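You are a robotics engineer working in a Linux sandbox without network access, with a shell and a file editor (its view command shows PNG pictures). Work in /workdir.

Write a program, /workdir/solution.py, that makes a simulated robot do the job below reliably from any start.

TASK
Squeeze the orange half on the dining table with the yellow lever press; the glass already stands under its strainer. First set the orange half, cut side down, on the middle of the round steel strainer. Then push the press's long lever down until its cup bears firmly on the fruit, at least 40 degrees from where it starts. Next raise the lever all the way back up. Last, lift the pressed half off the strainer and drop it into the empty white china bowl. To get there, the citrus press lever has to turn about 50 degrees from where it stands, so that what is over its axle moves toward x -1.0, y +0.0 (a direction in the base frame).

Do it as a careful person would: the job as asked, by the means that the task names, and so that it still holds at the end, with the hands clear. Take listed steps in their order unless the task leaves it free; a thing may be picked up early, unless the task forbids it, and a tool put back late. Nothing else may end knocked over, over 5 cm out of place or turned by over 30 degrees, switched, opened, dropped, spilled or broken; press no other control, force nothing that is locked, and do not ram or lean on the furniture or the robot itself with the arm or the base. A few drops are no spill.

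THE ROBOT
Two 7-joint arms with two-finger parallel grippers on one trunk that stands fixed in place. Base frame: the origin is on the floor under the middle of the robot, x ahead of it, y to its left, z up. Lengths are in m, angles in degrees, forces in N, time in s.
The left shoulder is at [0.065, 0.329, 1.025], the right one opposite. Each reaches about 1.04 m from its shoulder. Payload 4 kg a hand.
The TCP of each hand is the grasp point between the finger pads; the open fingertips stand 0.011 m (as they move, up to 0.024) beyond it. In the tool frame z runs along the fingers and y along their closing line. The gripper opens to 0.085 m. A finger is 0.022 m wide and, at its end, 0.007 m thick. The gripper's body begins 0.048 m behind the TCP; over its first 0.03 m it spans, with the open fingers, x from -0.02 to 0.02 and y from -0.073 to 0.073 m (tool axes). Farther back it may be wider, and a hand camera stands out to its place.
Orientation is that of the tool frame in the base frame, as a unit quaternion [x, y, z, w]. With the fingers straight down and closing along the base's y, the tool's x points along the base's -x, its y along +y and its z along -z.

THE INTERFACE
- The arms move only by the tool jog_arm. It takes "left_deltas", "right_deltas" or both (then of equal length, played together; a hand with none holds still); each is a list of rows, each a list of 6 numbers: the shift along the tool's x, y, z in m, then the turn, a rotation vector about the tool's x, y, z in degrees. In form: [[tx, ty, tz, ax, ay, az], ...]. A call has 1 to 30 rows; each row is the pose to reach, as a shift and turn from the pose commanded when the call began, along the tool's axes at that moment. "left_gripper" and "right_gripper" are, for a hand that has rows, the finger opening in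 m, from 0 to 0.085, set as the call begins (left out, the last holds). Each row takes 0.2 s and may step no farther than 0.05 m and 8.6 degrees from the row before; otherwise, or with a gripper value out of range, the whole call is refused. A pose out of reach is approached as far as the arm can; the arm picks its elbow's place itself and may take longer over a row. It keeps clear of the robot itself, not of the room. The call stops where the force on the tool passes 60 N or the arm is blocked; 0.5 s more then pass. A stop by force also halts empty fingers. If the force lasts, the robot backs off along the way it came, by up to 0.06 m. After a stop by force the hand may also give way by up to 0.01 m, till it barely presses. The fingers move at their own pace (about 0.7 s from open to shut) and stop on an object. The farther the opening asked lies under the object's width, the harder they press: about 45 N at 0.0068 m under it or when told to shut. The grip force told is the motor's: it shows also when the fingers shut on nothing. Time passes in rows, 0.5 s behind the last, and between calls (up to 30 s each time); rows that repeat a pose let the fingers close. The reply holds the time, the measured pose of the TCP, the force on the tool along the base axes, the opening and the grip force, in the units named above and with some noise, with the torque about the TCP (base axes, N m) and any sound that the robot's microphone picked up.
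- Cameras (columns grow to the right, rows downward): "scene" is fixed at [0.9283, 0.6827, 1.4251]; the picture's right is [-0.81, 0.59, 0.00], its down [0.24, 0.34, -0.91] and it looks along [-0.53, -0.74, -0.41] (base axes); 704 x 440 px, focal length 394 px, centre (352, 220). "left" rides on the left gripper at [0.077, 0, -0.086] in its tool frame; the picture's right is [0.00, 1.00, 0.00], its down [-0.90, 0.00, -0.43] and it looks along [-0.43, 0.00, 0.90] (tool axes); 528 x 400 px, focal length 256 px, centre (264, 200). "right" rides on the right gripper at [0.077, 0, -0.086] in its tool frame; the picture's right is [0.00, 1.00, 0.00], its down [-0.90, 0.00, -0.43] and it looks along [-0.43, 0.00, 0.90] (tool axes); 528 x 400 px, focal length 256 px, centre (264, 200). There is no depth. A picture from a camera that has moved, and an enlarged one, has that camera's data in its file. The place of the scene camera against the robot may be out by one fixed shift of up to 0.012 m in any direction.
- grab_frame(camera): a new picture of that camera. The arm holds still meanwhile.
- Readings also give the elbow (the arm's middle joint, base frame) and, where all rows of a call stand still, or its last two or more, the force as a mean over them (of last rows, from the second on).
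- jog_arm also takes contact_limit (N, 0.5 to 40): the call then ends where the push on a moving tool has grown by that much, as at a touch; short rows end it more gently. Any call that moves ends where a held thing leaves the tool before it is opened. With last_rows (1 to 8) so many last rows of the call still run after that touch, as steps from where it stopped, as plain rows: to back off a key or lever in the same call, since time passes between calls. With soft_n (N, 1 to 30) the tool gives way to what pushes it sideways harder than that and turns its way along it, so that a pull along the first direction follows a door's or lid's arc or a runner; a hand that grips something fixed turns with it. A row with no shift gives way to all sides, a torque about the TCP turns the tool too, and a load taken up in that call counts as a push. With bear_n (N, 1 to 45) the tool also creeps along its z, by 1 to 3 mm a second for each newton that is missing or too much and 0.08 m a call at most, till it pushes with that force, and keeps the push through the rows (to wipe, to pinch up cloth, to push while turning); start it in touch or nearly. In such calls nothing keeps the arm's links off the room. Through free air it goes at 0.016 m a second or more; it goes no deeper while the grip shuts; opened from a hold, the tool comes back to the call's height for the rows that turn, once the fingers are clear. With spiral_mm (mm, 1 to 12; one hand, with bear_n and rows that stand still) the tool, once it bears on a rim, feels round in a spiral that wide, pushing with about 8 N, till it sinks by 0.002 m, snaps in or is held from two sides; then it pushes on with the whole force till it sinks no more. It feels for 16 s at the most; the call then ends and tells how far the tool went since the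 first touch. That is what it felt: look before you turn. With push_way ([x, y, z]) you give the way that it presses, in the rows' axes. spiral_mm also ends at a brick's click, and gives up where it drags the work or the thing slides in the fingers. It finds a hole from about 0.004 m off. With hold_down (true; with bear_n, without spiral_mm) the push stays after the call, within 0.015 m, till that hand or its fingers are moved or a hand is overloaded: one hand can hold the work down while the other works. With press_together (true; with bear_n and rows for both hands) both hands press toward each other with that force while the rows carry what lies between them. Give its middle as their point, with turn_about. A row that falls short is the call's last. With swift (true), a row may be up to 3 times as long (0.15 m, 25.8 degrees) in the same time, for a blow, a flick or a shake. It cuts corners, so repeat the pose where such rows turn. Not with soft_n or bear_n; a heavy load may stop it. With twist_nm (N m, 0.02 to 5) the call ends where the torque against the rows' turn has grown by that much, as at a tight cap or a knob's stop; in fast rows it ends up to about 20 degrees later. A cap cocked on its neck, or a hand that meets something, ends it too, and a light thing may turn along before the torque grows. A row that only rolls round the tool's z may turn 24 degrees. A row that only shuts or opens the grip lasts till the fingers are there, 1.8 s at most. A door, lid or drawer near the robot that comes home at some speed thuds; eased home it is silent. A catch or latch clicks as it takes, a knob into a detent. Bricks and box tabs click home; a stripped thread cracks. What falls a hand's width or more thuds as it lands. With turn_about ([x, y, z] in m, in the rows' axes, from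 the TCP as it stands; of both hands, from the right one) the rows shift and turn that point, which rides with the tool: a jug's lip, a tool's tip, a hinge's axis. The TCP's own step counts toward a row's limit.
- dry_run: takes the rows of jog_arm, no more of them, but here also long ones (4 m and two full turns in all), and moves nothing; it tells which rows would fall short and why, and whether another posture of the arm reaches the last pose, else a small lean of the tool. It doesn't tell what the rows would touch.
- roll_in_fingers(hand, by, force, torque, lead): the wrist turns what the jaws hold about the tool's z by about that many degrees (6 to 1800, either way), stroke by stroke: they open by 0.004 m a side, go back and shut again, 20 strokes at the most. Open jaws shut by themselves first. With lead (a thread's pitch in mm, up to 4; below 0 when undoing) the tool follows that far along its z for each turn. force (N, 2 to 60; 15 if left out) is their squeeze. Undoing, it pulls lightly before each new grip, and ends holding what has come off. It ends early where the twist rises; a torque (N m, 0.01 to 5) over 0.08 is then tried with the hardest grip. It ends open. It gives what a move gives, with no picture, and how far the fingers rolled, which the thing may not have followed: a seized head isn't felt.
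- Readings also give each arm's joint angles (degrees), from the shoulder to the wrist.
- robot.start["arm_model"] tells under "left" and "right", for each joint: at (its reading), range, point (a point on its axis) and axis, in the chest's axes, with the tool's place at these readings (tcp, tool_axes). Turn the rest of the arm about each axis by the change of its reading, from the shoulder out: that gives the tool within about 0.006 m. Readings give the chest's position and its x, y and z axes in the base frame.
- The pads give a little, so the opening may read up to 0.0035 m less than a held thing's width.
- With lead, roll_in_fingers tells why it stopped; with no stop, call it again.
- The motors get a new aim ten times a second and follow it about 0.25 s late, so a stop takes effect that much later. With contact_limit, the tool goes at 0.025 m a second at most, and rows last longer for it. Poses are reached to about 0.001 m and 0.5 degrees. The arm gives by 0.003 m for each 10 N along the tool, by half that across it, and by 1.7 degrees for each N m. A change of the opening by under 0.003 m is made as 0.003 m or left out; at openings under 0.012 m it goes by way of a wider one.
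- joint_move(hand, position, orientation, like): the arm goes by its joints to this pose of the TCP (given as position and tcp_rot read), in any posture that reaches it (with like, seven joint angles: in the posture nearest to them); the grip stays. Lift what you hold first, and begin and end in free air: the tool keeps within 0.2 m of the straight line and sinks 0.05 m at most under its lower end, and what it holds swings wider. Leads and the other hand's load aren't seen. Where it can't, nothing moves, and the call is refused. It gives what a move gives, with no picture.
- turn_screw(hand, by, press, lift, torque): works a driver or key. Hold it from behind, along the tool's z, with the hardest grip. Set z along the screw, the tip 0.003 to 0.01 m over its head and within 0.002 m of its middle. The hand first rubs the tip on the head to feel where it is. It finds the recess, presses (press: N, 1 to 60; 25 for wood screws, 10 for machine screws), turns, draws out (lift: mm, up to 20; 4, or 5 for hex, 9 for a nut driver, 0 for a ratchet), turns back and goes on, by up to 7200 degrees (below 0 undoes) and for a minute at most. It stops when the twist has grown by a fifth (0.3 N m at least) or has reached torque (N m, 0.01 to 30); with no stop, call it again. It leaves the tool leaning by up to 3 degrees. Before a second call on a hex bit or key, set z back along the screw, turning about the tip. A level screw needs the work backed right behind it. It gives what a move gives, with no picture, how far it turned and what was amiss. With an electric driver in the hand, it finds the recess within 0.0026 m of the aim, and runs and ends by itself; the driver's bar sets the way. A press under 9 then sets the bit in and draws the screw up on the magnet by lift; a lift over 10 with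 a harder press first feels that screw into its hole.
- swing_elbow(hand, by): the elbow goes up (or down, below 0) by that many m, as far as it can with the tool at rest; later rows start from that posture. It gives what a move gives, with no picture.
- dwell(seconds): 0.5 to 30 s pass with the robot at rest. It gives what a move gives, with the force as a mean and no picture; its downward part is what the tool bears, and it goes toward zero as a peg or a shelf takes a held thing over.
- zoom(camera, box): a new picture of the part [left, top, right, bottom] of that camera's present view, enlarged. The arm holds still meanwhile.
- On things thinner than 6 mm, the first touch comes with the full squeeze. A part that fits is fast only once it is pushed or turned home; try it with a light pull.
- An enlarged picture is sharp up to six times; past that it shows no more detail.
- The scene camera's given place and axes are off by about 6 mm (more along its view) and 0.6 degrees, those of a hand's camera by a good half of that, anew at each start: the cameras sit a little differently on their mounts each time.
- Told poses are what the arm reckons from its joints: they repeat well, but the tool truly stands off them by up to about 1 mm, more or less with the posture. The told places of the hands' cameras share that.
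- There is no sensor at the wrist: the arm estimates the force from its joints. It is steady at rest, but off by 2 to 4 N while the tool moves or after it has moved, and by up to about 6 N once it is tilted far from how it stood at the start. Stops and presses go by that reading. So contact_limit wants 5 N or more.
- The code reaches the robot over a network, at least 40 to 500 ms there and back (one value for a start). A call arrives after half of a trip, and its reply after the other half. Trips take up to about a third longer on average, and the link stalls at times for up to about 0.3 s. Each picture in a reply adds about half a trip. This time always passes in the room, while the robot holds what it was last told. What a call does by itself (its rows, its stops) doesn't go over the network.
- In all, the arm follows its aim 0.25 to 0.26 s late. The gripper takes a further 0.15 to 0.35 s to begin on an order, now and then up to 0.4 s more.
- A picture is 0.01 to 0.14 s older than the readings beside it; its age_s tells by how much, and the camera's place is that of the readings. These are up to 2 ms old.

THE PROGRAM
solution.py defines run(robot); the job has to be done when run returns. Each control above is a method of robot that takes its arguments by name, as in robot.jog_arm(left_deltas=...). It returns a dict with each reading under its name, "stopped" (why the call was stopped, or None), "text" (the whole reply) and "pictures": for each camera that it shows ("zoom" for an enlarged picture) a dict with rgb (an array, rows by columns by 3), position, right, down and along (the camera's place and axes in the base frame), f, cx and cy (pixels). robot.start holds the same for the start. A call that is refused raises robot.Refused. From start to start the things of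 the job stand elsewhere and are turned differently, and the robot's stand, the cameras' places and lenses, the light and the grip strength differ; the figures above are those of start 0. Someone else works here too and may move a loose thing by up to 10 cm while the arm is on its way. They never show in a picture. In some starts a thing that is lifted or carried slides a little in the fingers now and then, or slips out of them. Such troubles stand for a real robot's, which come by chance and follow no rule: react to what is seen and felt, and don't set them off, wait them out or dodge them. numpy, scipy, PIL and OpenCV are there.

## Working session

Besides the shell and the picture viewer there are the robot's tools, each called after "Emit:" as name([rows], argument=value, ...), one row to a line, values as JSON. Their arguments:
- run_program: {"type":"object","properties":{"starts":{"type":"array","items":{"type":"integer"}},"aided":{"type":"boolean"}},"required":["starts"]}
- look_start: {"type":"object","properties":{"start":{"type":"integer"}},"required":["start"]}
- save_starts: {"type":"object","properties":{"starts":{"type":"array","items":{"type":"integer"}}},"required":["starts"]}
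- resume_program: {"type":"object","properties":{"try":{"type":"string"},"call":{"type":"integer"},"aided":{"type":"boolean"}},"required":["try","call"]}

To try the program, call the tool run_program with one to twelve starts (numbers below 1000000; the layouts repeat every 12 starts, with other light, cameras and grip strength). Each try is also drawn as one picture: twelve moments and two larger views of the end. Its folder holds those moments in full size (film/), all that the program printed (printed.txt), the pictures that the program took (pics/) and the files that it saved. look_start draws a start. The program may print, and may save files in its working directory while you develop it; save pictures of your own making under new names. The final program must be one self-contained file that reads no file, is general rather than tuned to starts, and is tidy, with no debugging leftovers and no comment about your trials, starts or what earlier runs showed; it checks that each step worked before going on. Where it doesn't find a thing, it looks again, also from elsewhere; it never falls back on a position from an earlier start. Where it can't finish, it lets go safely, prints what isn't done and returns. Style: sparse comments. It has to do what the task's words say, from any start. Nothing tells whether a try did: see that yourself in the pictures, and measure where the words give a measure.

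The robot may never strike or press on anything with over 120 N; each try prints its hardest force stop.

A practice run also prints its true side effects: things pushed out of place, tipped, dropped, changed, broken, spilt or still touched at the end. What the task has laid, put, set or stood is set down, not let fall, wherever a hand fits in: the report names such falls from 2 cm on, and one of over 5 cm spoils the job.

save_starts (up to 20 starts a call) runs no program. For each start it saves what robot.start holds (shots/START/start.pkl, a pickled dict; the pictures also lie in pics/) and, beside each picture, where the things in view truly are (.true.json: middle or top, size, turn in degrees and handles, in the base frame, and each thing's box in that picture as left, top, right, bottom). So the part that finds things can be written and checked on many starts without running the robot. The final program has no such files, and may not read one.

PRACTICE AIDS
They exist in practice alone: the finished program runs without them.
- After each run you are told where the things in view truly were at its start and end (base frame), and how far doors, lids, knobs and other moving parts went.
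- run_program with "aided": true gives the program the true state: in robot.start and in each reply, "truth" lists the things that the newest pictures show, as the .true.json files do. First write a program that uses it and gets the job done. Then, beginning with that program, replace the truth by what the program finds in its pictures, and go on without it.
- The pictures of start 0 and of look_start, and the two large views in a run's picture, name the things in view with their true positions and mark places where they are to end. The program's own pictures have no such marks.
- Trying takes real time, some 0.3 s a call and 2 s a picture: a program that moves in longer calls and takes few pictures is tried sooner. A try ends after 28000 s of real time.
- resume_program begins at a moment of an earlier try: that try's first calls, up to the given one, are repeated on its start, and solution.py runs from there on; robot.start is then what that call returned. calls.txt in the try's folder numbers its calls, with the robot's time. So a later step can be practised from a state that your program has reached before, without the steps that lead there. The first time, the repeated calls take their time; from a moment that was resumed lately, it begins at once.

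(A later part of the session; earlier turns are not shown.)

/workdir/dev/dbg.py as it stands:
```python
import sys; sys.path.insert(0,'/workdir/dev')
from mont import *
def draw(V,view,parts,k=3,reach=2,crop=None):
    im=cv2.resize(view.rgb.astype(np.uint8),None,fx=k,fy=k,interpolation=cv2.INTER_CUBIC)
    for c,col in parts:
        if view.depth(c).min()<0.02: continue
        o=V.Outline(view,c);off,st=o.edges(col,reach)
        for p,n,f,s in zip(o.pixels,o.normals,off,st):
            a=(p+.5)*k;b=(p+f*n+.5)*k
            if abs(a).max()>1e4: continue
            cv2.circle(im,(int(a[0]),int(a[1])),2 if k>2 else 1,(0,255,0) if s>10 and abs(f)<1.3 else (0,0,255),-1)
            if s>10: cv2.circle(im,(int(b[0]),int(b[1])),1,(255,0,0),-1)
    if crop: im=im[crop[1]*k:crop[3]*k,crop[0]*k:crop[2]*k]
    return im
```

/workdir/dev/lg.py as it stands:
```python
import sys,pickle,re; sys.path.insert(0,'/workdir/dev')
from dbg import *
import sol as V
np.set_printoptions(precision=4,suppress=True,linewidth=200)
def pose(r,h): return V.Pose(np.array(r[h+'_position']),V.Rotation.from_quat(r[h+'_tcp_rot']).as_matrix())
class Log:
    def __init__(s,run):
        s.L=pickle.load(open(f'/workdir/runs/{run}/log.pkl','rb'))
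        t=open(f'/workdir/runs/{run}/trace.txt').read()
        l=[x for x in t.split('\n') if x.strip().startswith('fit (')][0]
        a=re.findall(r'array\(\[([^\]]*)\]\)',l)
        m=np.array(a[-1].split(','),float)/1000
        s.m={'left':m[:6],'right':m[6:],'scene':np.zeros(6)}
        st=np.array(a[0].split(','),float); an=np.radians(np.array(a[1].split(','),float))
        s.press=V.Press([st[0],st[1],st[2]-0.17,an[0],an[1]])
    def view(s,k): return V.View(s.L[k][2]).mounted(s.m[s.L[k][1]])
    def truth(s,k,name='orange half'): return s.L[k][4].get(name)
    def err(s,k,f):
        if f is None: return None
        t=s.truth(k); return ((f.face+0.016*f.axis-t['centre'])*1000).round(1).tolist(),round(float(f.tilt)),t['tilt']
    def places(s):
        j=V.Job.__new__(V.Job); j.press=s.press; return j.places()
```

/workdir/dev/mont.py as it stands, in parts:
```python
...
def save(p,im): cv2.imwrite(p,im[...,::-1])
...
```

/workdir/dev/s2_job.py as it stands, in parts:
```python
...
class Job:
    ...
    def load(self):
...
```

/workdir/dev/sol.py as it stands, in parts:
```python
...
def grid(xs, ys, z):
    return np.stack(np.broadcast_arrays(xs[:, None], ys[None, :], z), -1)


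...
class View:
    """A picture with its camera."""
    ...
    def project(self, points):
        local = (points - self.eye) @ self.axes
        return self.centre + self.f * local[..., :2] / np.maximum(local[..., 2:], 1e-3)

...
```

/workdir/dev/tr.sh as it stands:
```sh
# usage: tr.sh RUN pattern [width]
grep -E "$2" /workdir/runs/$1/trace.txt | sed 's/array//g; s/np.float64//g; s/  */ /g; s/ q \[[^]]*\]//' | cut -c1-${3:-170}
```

```bash
cd /workdir; for n in 13 11 9 7 5 2; do echo "== $n"; sh dev/tr.sh 014_start$n "close_on|left the tool" 110 | sed 's/close_on_fruit<pick_from_//; s/stopped in.*/LOST/; s/F \[[^]]*\]//'; done; sh dev/tr.sh 014_start13 "fit_press|swing|steady|bear_down|grip_handle|release" 150 | head -50
```

```text
== 13
14 46.4 l table 4 [0.4938, 0.1774, 0.8127]  w 0.0648 34.1 
79 167.8 l strainer 4 [0.6746, -0.0706, 0.9807]  w 0.0655 33.4 
82 173.9 l travel<set_in_bowl 15 [0.5623, 0.0243, 1.0396]  w 0.0451 0.0 LOST
157 257.1 l table 4 [0.5759, 0.0512, 0.8115]  w 0.0655 33.7 
== 11
14 32.7 l table 4 [0.5105, 0.0967, 0.8122]  w 0.0644 34.5 
79 149.4 l strainer 4 [0.6701, -0.1701, 0.9803]  w 0.0637 35.0 
== 9
14 46.9 l table 4 [0.492, 0.0264, 0.8129]  w 0.0653 24.1 
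81 168.2 l strainer 4 [0.6756, -0.1218, 0.9822]  w 0.0656 23.5 
82 170.1 l pick_from_strainer<pick 8 [0.6438, -0.1221, 1.0152]  w 0.0451 0.0 LOST
94 188.4 l strainer 4 [0.6646, -0.1182, 0.9824]  w 0.0656 23.4 
== 7
14 41.3 l table 4 [0.4966, 0.1047, 0.8133]  w 0.0612 41.3 
78 161.8 l strainer 4 [0.6774, -0.1198, 0.9811]  w 0.0615 42.0 
== 5
15 38.6 l table 4 [0.4996, 0.1243, 0.8124]  w 0.0659 19.6 
79 142.3 l strainer 4 [0.6765, -0.0707, 0.9813]  w 0.0664 19.2 
== 2
14 35.6 l table 4 [0.4992, 0.1154, 0.8128]  w 0.0647 24.0 
91 160.3 l strainer 4 [0.6793, -0.0709, 0.9814]  w 0.0655 23.8 
 fit_press ((([ 0.681, -0.07 , 0.96 ]), ([-0.2, 59.5]), 'err', ([0.7, 0.1, 0. ]), 0.5), {'rim': 0.34, 'base': 0.77, 'rod': 0.77, 'funnel': 0.42, 'hub'
 fit_press ((([ 0.681, -0.07 , 0.96 ]), ([-0.2, 59.5]), 'err', ([ 0.7, 0.2, -0.1]), 0.5), {'rim': 0.44, 'base': 0.8, 'rod': 0.71, 'funnel': 0.45, 'hub
35 78.2 l travel<steady_press 7 [0.4915, 0.0293, 0.9653] F [1.0, 0.1, 0.0] w 0.0851 0.0 
36 81.1 l steady_press<squeeze 4 [0.4913, 0.0293, 0.9652] F [1.0, 0.1, -0.1] w 0.0 26.9 
37 83.3 l steady_press<squeeze 6 [0.5519, -0.0221, 0.8488] F [2.7, -0.1, -1.4] w 0.0 27.6 
38 85.4 l steady_press<squeeze 5 [0.5523, -0.0222, 0.836] F [0.5, 0.7, 2.0] w 0.0 26.7 stopped in row 5 (left hand): the force on the tool changed by 
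39 86.9 l bear_down<steady_press 3 [0.5528, -0.0225, 0.8359] F [-2.1, 3.8, 13.3] w 0.0 23.6 
40 88.3 l bear_down<steady_press 2 [0.5528, -0.0225, 0.8359] F [-3.8, 5.8, 19.9] w 0.0 24.0 
41 89.5 l bear_down<steady_press 1 [0.5527, -0.0225, 0.8359] F [-4.8, 6.8, 24.6] w 0.0 23.9 
42 93.4 r travel<grip_handle 11 [0.62, -0.1762, 1.2806] F [0.8, -0.9, 0.8] w 0.0851 0.1 
43 pic 18 right grip_handle<squeeze
 fit_press ((([ 0.679, -0.071, 0.96 ]), ([-0.2, 59.5]), 'err', ([-1.2, -1.3, -0.3]), 0.6), {'rim': 0.63, 'base': 0.0, 'rod': 0.7, 'hub': 0.65, 'handle
44 95.8 r grip_handle<squeeze 3 [0.6242, -0.1193, 1.2673] F [0.3, -1.1, -0.1] w 0.0851 0.0 
45 99.4 r grip_handle<squeeze 13 [0.6321, -0.0706, 1.2573] F [1.6, -1.0, 0.4] w 0.0851 0.0 
46 101.9 r grip_handle<squeeze 4 [0.632, -0.0709, 1.2572] F [-0.7, -0.6, 0.4] w 0.0255 33.9 
47 107.7 r swing<push_down 24 [0.5168, -0.0706, 1.1162] F [1.5, 1.8, 10.5] w 0.0255 33.4 ('oF', [-4.9, 6.9, 24.9]) 
48 109.0 r swing<push_down 2 [0.5128, -0.071, 1.1024] F [3.1, 1.7, 10.4] w 0.0255 33.7 ('oF', [-5.1, 7.0, 24.7]) 
49 110.4 r swing<push_down 2 [0.5096, -0.071, 1.089] F [0.9, 1.8, 11.0] w 0.0255 33.9 ('oF', [-5.1, 7.0, 24.9]) 
50 111.7 r swing<push_down 2 [0.5069, -0.0708, 1.0753] F [-0.1, 1.8, 9.0] w 0.0255 33.8 ('oF', [-4.7, 6.9, 24.9]) 
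51 113.1 r swing<push_down 2 [0.5047, -0.0709, 1.0607] F [0.4, 2.2, 7.7] w 0.0255 34.0 ('oF', [-4.8, 6.4, 24.0]) 
52 114.5 r swing<push_down 2 [0.5037, -0.071, 1.0452] F [-3.1, 0.8, 9.7] w 0.0255 34.0 ('oF', [-4.5, 6.5, 24.3]) 
53 115.8 r swing<push_down 2 [0.5037, -0.0709, 1.0365] F [-1.6, 2.8, 20.8] w 0.0259 34.2 ('oF', [-4.9, 6.8, 24.7]) 
54 117.2 r swing<push_down 2 [0.5039, -0.0707, 1.0329] F [-0.9, 4.8, 30.0] w 0.0262 33.7 ('oF', [-3.9, 5.9, 23.8]) 
55 118.3 r swing<push_down 1 [0.5042, -0.0707, 1.0328] F [-2.6, 4.2, 37.8] w 0.0269 34.2 ('oF', [-4.3, 6.4, 24.1]) 
57 128.7 r swing<raise_lever 30 [0.5869, -0.0712, 1.2231] F [-5.5, -2.3, -7.4] w 0.0255 34.0 ('oF', [-5.0, 6.8, 24.7]) 
58 130.1 r swing<raise_lever 2 [0.5981, -0.0712, 1.233] F [-6.3, -2.7, -6.6] w 0.0255 34.3 ('oF', [-4.8, 6.6, 24.6]) 
59 132.3 r swing<raise_lever 6 [0.6338, -0.0711, 1.2581] F [-7.3, -3.0, -7.0] w 0.0255 34.2 ('oF', [-4.8, 6.6, 24.5]) 
60 133.4 r release_press<squeeze 1 [0.6336, -0.0711, 1.2584] F [-0.6, -0.5, -2.1] w 0.0255 33.2 
61 135.8 r release_press<squeeze 4 [0.6333, -0.0715, 1.2581] F [1.2, -0.2, -0.3] w 0.0851 0.0 
62 138.3 r release_press<squeeze 7 [0.6194, -0.178, 1.2841] F [1.0, -0.8, 1.3] w 0.0851 0.0 
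63 140.6 l release_press<squeeze 7 [0.5538, -0.0225, 0.8482] F [0.1, -0.9, -0.7] w 0.0 27.4 
64 142.8 l release_press<squeeze 6 [0.4965, 0.0263, 0.966] F [0.0, 0.2, 0.4] w 0.0 26.8 
65 145.5 l release_press<squeeze 4 [0.4966, 0.0262, 0.9657] F [-0.1, 0.2, 0.4] w 0.0851 0.1 
66 149.5 r travel<release_press 11 [0.557, -0.3116, 1.0303] F [0.5, -2.0, -0.2] w 0.0851 0.1 
67 152.0 l travel<release_press 8 [0.5573, -0.0706, 1.0388] F [1.1, -1.0, 0.6] w 0.0851 0.0 
 fit_press ((([ 0.681, -0.07 , 0.96 ]), ([-0.1, 59.8]), 'err', ([ 0.7, 0. , -0.2]), 0.1), {'rim': 0.43, 'base': 0.75, 'rod': 0.7, 'funnel': 0.43, 'hub
```

```bash
cd /workdir; sh dev/tr.sh 014_start13 "." 150 | awk '/^82 /{f=1} f' | grep -v "find_bowl\|dry" | sed 's/ w 0.*stopped/ STOP/' | cut -c1-125 | head -75
```

```text
82 173.9 l travel<set_in_bowl 15 [0.5623, 0.0243, 1.0396] F [1.1, -0.4, 0.4] STOP in row 5 (left hand): the held thing left t
83 176.2 l unload 4 [0.5623, 0.0244, 1.0396] F [0.7, -0.8, 0.4] w 0.0851 0.1 
84 pic 25 left search<unload
85 pic 26 right search<unload
 find_fruit (([ 0.593, -0.128, 0.842]), 125.6, 'err', (([ 29. , -164.5, 18.2]), 17)) 0.12s
86 180.2 l travel<pick_from_table 7 [0.5326, -0.1273, 1.0218] F [-0.2, 0.4, -0.6] w 0.0851 0.1 
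87 pic 27 left pick_from_table<pick
 find_fruit (([0.568, 0.051, 0.79 ]), 0.3, 'err', (([ 4.4, 1.3, -9. ]), 17)) 0.12s
88 183.6 l travel<pick_from_table 8 [0.5081, 0.0515, 0.9713] F [1.3, 0.4, -0.9] w 0.0851 0.0 
89 pic 28 left pick_from_table<pick
 find_fruit (([0.571, 0.045, 0.791]), 0.3, 'err', (([ 6.5, -4.9, -8. ]), 17)) 0.12s
100 192.1 l travel<pick_from_table 10 [0.5691, 0.05, 0.8633] F [-0.2, 1.6, 0.6] w 0.0851 0.0 
101 pic 29 left pick_from_table<pick
 find_fruit (([0.563, 0.046, 0.806]), 154.3, 'err', (([ 1.1, -10.7, -23.1]), 17)) 0.15s
112 203.0 l travel<pick_from_table 22 [0.5612, 0.0402, 0.8782] F [1.8, 0.7, -0.3] w 0.0851 0.0 
113 pic 30 left pick_from_table<pick
 find_fruit (([ 0.599, -0.026, 0.842]), 138.0, 'err', (([ 34.7, -87.1, 15.5]), 17)) 0.21s
114 207.5 l travel<pick_from_table 13 [0.539, -0.0262, 1.0232] F [1.1, -0.1, -0.4] w 0.0851 0.0 
115 pic 31 left pick_from_table<pick
 find_fruit (([0.557, 0.046, 0.822]), 164.6, 'err', (([-8.9, -8.3, -8.7]), 17)) 0.11s
116 210.1 l travel<pick_from_table 4 [0.4969, 0.0457, 1.0011] F [0.3, 0.8, -1.2] w 0.0851 0.0 
117 pic 32 left pick_from_table<pick
 find_fruit (([0.555, 0.049, 0.821]), 170.5, 'err', (([-10.5, -2.9, -9.3]), 17)) 0.12s
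119 213.2 l unload 4 [0.497, 0.0457, 1.0011] F [0.0, 0.4, -0.3] w 0.0851 0.3 
120 pic 33 left search<unload
121 pic 34 right search<unload
 find_fruit (([0.555, 0.049, 0.821]), 164.6, 'err', (([-10.3, -5.1, -9.3]), 17)) 0.13s
122 216.2 l travel<pick_from_table 2 [0.4946, 0.0488, 1.0007] F [0.8, -0.7, -0.9] w 0.0851 0.1 
123 pic 35 left pick_from_table<pick
 find_fruit (([0.555, 0.049, 0.821]), 168.3, 'err', (([-10.5, -3.7, -9.3]), 17)) 0.12s
125 219.7 l travel<pick_from_table 6 [0.5504, 0.0496, 0.8944] F [2.0, -0.6, -0.5] w 0.0851 0.0 
126 pic 36 left pick_from_table<pick
 find_fruit (([ 0.734, -0.096, 0.821]), 168.4, 'err', (([ 172.4, -147.3, -9.3]), 17)) 0.13s
127 223.3 l travel<pick_from_table 9 [0.6703, -0.0975, 0.9964] F [-7.2, 3.2, -7.5] w 0.0851 0.0 
128 224.7 l travel<pick_from_table 2 [0.6713, -0.0965, 0.9967] F [-10.7, 6.0, -13.5] w 0.0851 0.1 
129 226.0 l travel<pick_from_table 2 [0.6747, -0.0983, 1.0021] F [-8.7, 1.6, -13.4] w 0.0851 0.1 
130 pic 37 left pick_from_table<pick
 find_fruit None 0.12s
131 228.7 l unload 4 [0.6744, -0.0978, 1.0024] F [-8.4, 1.5, -12.7] w 0.0851 0.0 
132 pic 38 left search<unload
133 pic 39 right search<unload
 find_fruit (([ 0.782, -0.08 , 0.822]), 150.3, 'err', (([ 201. , -127.9, 1.7]), 1)) 0.11s
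134 231.8 l travel<pick_from_table 3 [0.7241, -0.0805, 1.0032] F [-5.4, 1.5, -8.5] w 0.0851 0.2 
135 233.2 l travel<pick_from_table 2 [0.7218, -0.0777, 1.0081] F [-2.1, -1.3, -3.9] w 0.0851 0.1 
136 234.5 l travel<pick_from_table 2 [0.7231, -0.0779, 1.0026] F [1.5, 0.6, 0.3] w 0.0851 0.0 
137 pic 40 left pick_from_table<pick
 find_fruit None 0.11s
138 237.1 l unload 4 [0.7227, -0.0782, 1.0022] F [1.5, 0.4, 0.3] w 0.0851 0.1 
139 pic 41 left search<unload
140 pic 42 right search<unload
 find_fruit None 0.09s
 find_fruit (([0.579, 0.047, 0.789]), 0.7, 'err', (([ 0.7, 0.6, -0.8]), 1)) 0.04s
141 241.8 l travel<pick_from_table 10 [0.5178, 0.0467, 0.9687] F [1.4, 0.5, -0.5] w 0.0851 0.1 
142 pic 43 left pick_from_table<pick
 find_fruit (([0.579, 0.048, 0.789]), 0.2, 'err', (([ 0.6, 0.9, -1. ]), 1)) 0.04s
153 250.2 l travel<pick_from_table 10 [0.5769, 0.0524, 0.8615] F [-0.2, 1.0, 0.1] w 0.0851 0.0 
154 pic 44 left pick_from_table<pick
 find_fruit (([0.578, 0.047, 0.788]), 1.4, 'err', (([ 0.3, -0.8, -1.5]), 1)) 0.13s
155 252.4 l pick_from_table<pick 2 [0.5748, 0.0512, 0.8408] F [0.0, -0.3, 0.4] w 0.0851 0.1 
156 254.9 l pick_from_table<pick 8 [0.5759, 0.0509, 0.811] F [-0.3, 0.6, 1.0] w 0.0851 0.1 
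157 257.1 l close_on_fruit<pick_from_table 4 [0.5759, 0.0512, 0.8115] F [-0.1, 1.3, 2.1] w 0.0655 33.7 
158 259.3 l pick_from_table<pick 6 [0.5757, 0.0514, 0.861] F [1.2, 0.1, -1.7] w 0.0655 33.5 
159 262.6 l travel<set_in_bowl 12 [0.5704, 0.2503, 1.0388] F [1.5, -1.3, -1.3] w 0.0644 33.9 
160 pic 45 left set_in_bowl<unload
161 265.8 l travel<set_in_bowl 7 [0.679, 0.2535, 0.9502] F [-0.2, -0.4, -2.0] w 0.0644 34.0 
162 pic 46 left set_in_bowl<unload
163 268.5 l set_in_bowl<unload 5 [0.6806, 0.2566, 0.8843] F [1.3, 0.2, -1.0] w 0.0644 33.8 
164 273.1 l set_in_bowl<unload 19 [0.681, 0.2557, 0.8238] F [-0.5, 0.5, -2.0] STOP in row 18 (left hand): the force on the to
165 275.2 l set_in_bowl<unload 4 [0.6808, 0.2565, 0.8243] F [-0.8, 0.1, -1.1] w 0.0847 0.1 
166 277.8 l set_in_bowl<unload 8 [0.681, 0.2566, 0.951] F [0.5, 0.3, -0.4] w 0.0847 0.0 
167 279.9 l travel<set_in_bowl 6 [0.6103, 0.2557, 1.0702] F [0.8, 0.2, -0.6] w 0.0847 0.1 
168 281.7 l unload 4 [0.6106, 0.2556, 1.0697] F [0.7, -0.2, -0.5] w 0.0847 0.0 
169 pic 47 left search<unload
170 pic 48 right search<unload
 find_fruit (([0.679, 0.257, 0.789]), 0.2, 'err', (([ 2.1, 0.6, -4.4]), 0)) 0.03s
```

```bash
cd /workdir/dev; cat > t6.py <<'E'
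from lg import *
items=[('014_start13',25),('014_start13',26),('014_start13',28),('014_start13',31),('012_start13',41),('012_start13',42),('009_start1',13),('009_start1',16),('009_start2',22)]
ims=[]
for r,k in items:
    L=pickle.load(open(f'/workdir/runs/{r}/log.pkl','rb')); e=L[k]; t=e[4]['orange half']
    print(r,k,e[1],t['centre'],t['tilt'],t.get('yaw'),t['size'],t.get('foot_top_z'), [x for x in t])
    ims.append(lab(e[2]['rgb'],f'{r} {k}'))
save('/workdir/v/a.png',grid(ims,3))
E
python t6.py | cut -c1-200
```

```text
014_start13 25 left [0.564, 0.05, 0.815] 17 109.0 [0.072, 0.072, 0.032] [0.786, 0.844] ['name', 'centre', 'size', 'yaw', 'tilt', 'foot_top_z']
014_start13 26 right [0.564, 0.05, 0.815] 17 109.0 [0.072, 0.072, 0.032] [0.786, 0.844] ['name', 'centre', 'size', 'yaw', 'tilt', 'foot_top_z']
014_start13 28 left [0.564, 0.05, 0.815] 17 109.0 [0.072, 0.072, 0.032] [0.786, 0.844] ['name', 'centre', 'size', 'yaw', 'tilt', 'foot_top_z']
014_start13 31 left [0.564, 0.05, 0.815] 17 109.0 [0.072, 0.072, 0.032] [0.786, 0.844] ['name', 'centre', 'size', 'yaw', 'tilt', 'foot_top_z']
012_start13 41 left [0.562, -0.097, 0.825] 0 157.0 [0.072, 0.072, 0.032] [0.809, 0.841] ['name', 'centre', 'size', 'yaw', 'tilt', 'foot_top_z']
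012_start13 42 right [0.562, -0.097, 0.825] 0 157.0 [0.072, 0.072, 0.032] [0.809, 0.841] ['name', 'centre', 'size', 'yaw', 'tilt', 'foot_top_z']
009_start1 13 left [0.566, -0.09, 0.828] 143 1.0 [0.072, 0.072, 0.032] [0.788, 0.868] ['name', 'centre', 'size', 'yaw', 'tilt', 'foot_top_z']
009_start1 16 scene [0.566, -0.09, 0.828] 143 1.0 [0.072, 0.072, 0.032] [0.788, 0.868] ['name', 'centre', 'size', 'yaw', 'tilt', 'foot_top_z']
009_start2 22 right [0.545, -0.073, 0.825] 156 143.0 [0.072, 0.072, 0.032] [0.792, 0.858] ['name', 'centre', 'size', 'yaw', 'tilt', 'foot_top_z']
```

View /workdir/v/a.png

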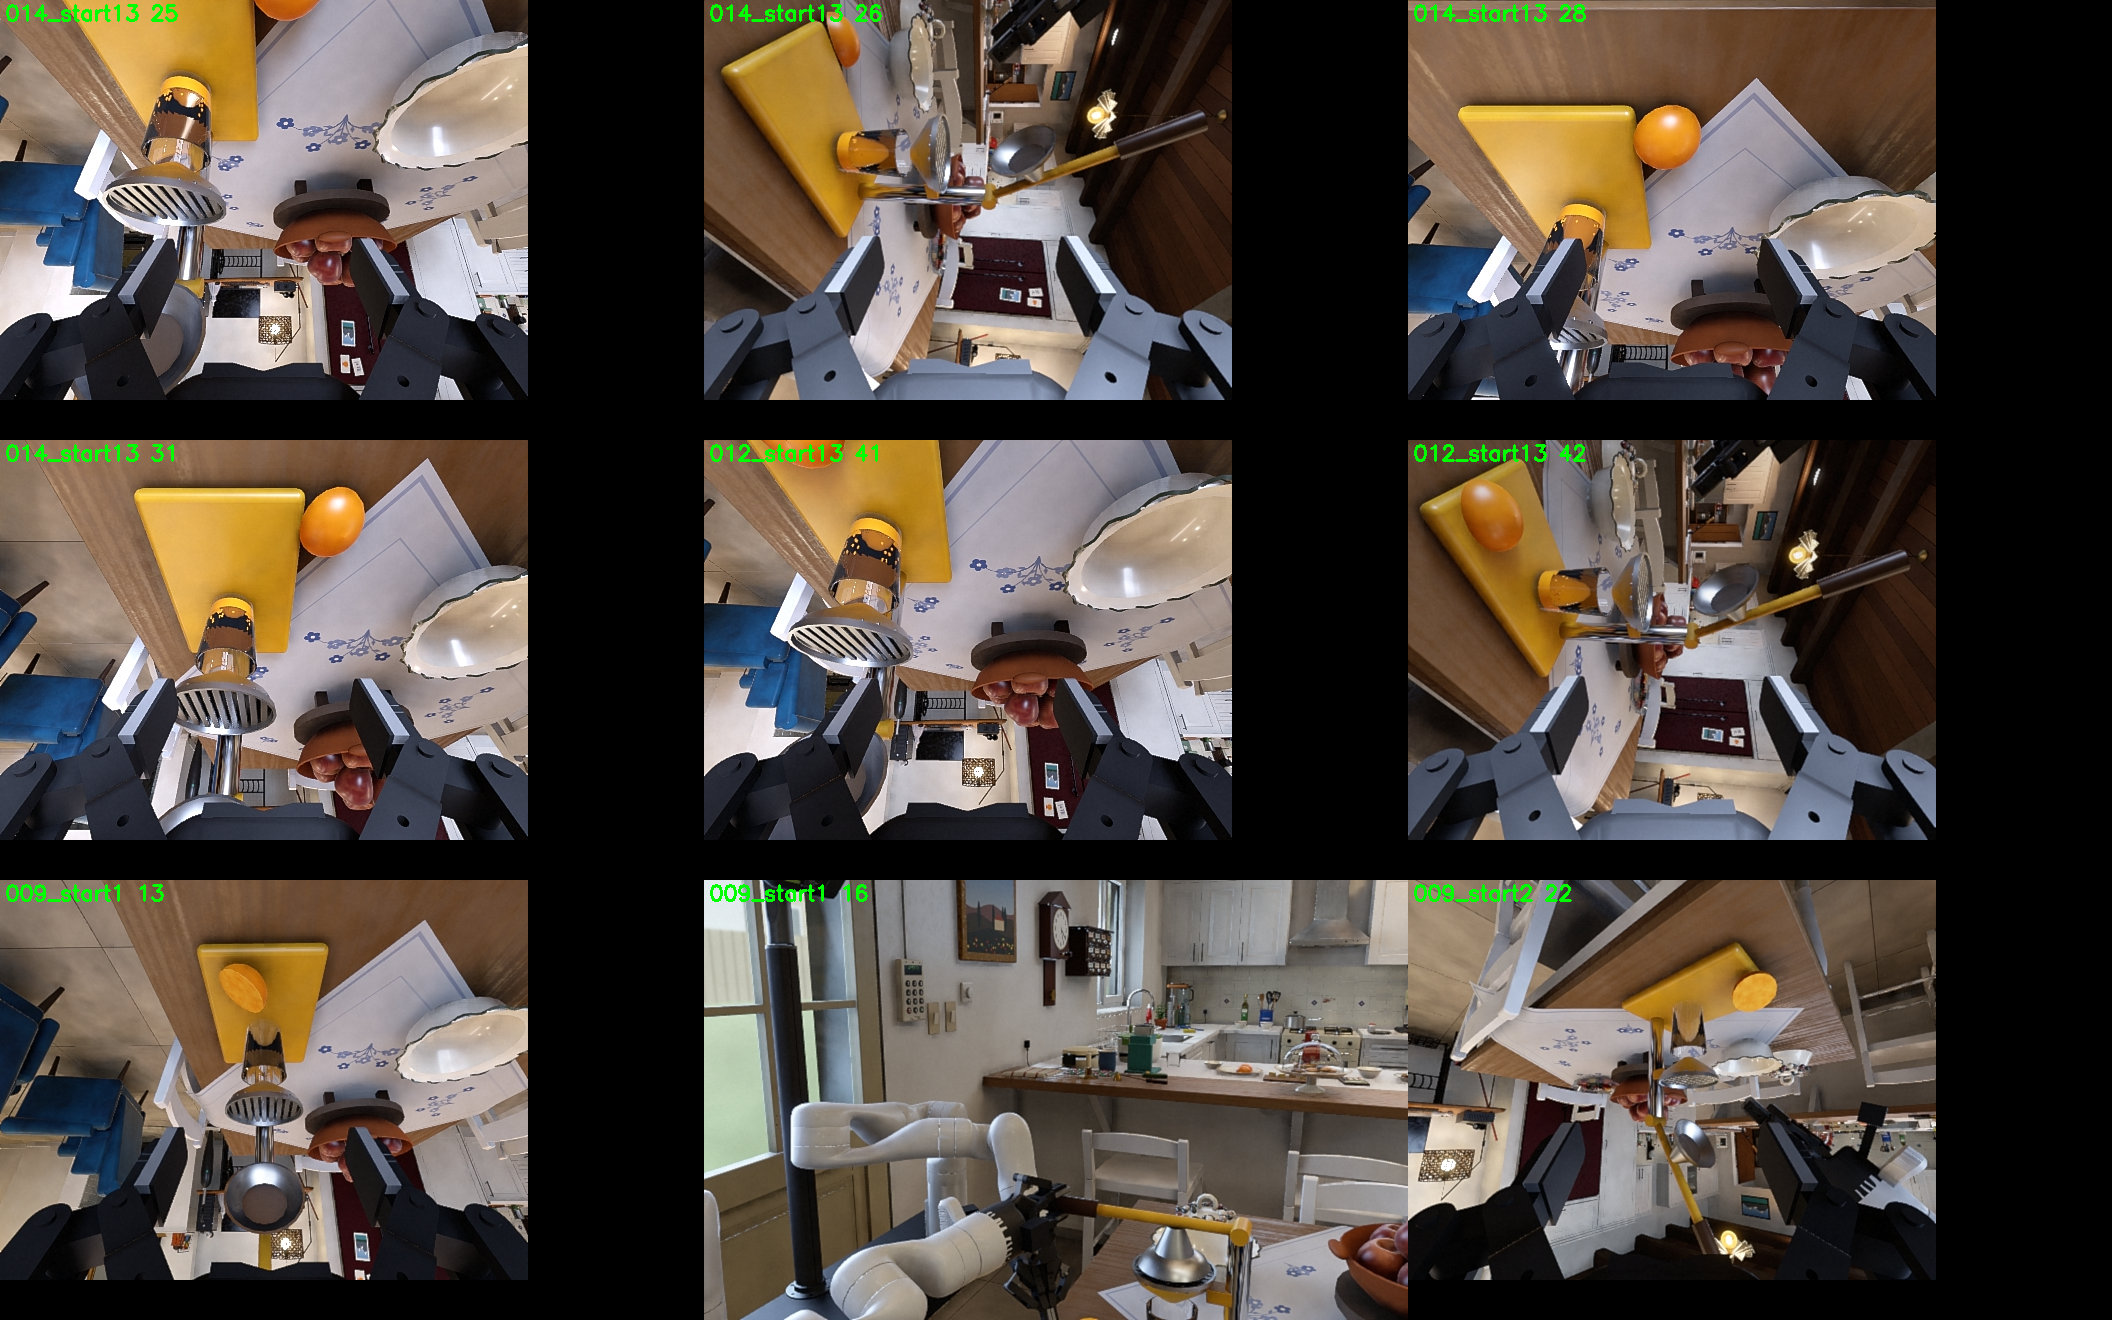

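```bash
cd /workdir/dev; cat > t6.py <<'E'
from lg import *
items=[('014_start13',28),('012_start13',42),('009_start1',13),('009_start1',14),('009_start2',21),('009_start2',22)]
ims=[];hs=[]
for r,k in items:
    L=pickle.load(open(f'/workdir/runs/{r}/log.pkl','rb')); e=L[k]; t=e[4]['orange half']
    v=V.View(e[2]); x,y=v.project(np.array(t['centre'])).astype(int)
    x0,y0=np.clip(x-55,0,v.size[0]-110),np.clip(y-55,0,v.size[1]-110)
    c=v.rgb[y0:y0+110,x0:x0+110]
    R,G,B=np.moveaxis(cv2.blur(c,(2,2)),-1,0); h=(G-B)/np.maximum(R-B,1)
    hm=cv2.applyColorMap(np.clip((h-0.35)/0.5*255,0,255).astype(np.uint8),cv2.COLORMAP_JET)[...,::-1]*((R-B>0.55*R)[...,None])
    ims.append(cv2.resize(c.astype(np.uint8),(240,240),interpolation=cv2.INTER_CUBIC)); hs.append(cv2.resize(hm.astype(np.uint8),(240,240),interpolation=0))
    print(r,k,e[1],t['tilt'])
save('/workdir/v/a.png',grid(ims+hs,6))
E
python t6.py
```

```text
014_start13 28 left 17
012_start13 42 right 0
009_start1 13 left 143
009_start1 14 right 143
009_start2 21 left 156
009_start2 22 right 156
```

View /workdir/v/a.png

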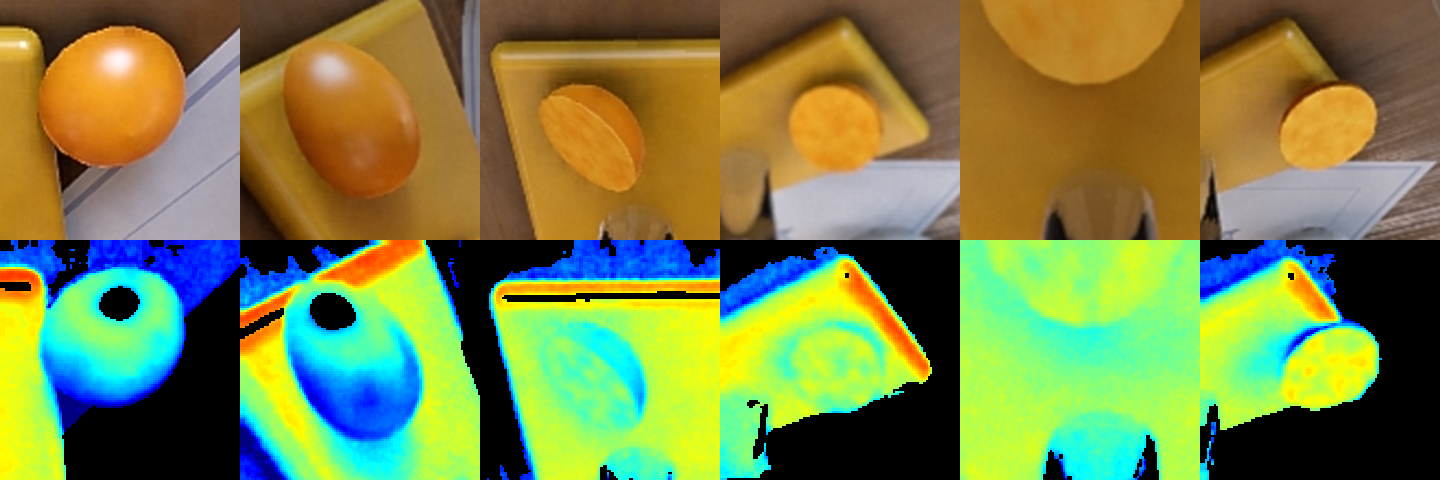

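```bash
cd /workdir; sh dev/tr.sh 014_start9 "set_in_bowl|find_bowl" 120 | tail -22 | sed 's/ F \[.*//' | head -14; cd dev; cat > t7.py <<'E'
from lg import *
G=Log('014_start9'); ks=[k for k,e in enumerate(G.L) if e[0].startswith('set_in_bowl')][:3]
save('/workdir/v/a.png',grid([lab(G.L[k][2]['rgb'],k) for k in ks],3))
E
python t7.py
```

```text
 find_bowl (([0.594, 0.193, 0.791]), [0.595, 0.193, 0.829]) 0.07s
111 218.1 l travel<set_in_bowl 7 [0.5945, 0.1927, 0.9505]
112 pic 36 left set_in_bowl<unload
 find_bowl (None, [0.595, 0.193, 0.829]) 0.06s
113 221.1 l travel<set_in_bowl 7 [0.4843, 0.1924, 1.0419]
114 pic 37 left set_in_bowl<unload
 find_bowl (([0.594, 0.193, 0.791]), [0.595, 0.193, 0.829]) 0.07s
115 224.1 l travel<set_in_bowl 7 [0.5942, 0.1929, 0.9506]
116 pic 38 left set_in_bowl<unload
 find_bowl (None, [0.595, 0.193, 0.829]) 0.07s
117 227.3 l travel<set_in_bowl 7 [0.4846, 0.1917, 1.0418]
118 pic 39 left set_in_bowl<unload
 find_bowl (([0.594, 0.193, 0.791]), [0.595, 0.193, 0.829]) 0.07s
119 230.4 l travel<set_in_bowl 7 [0.5947, 0.1931, 0.9508]
```

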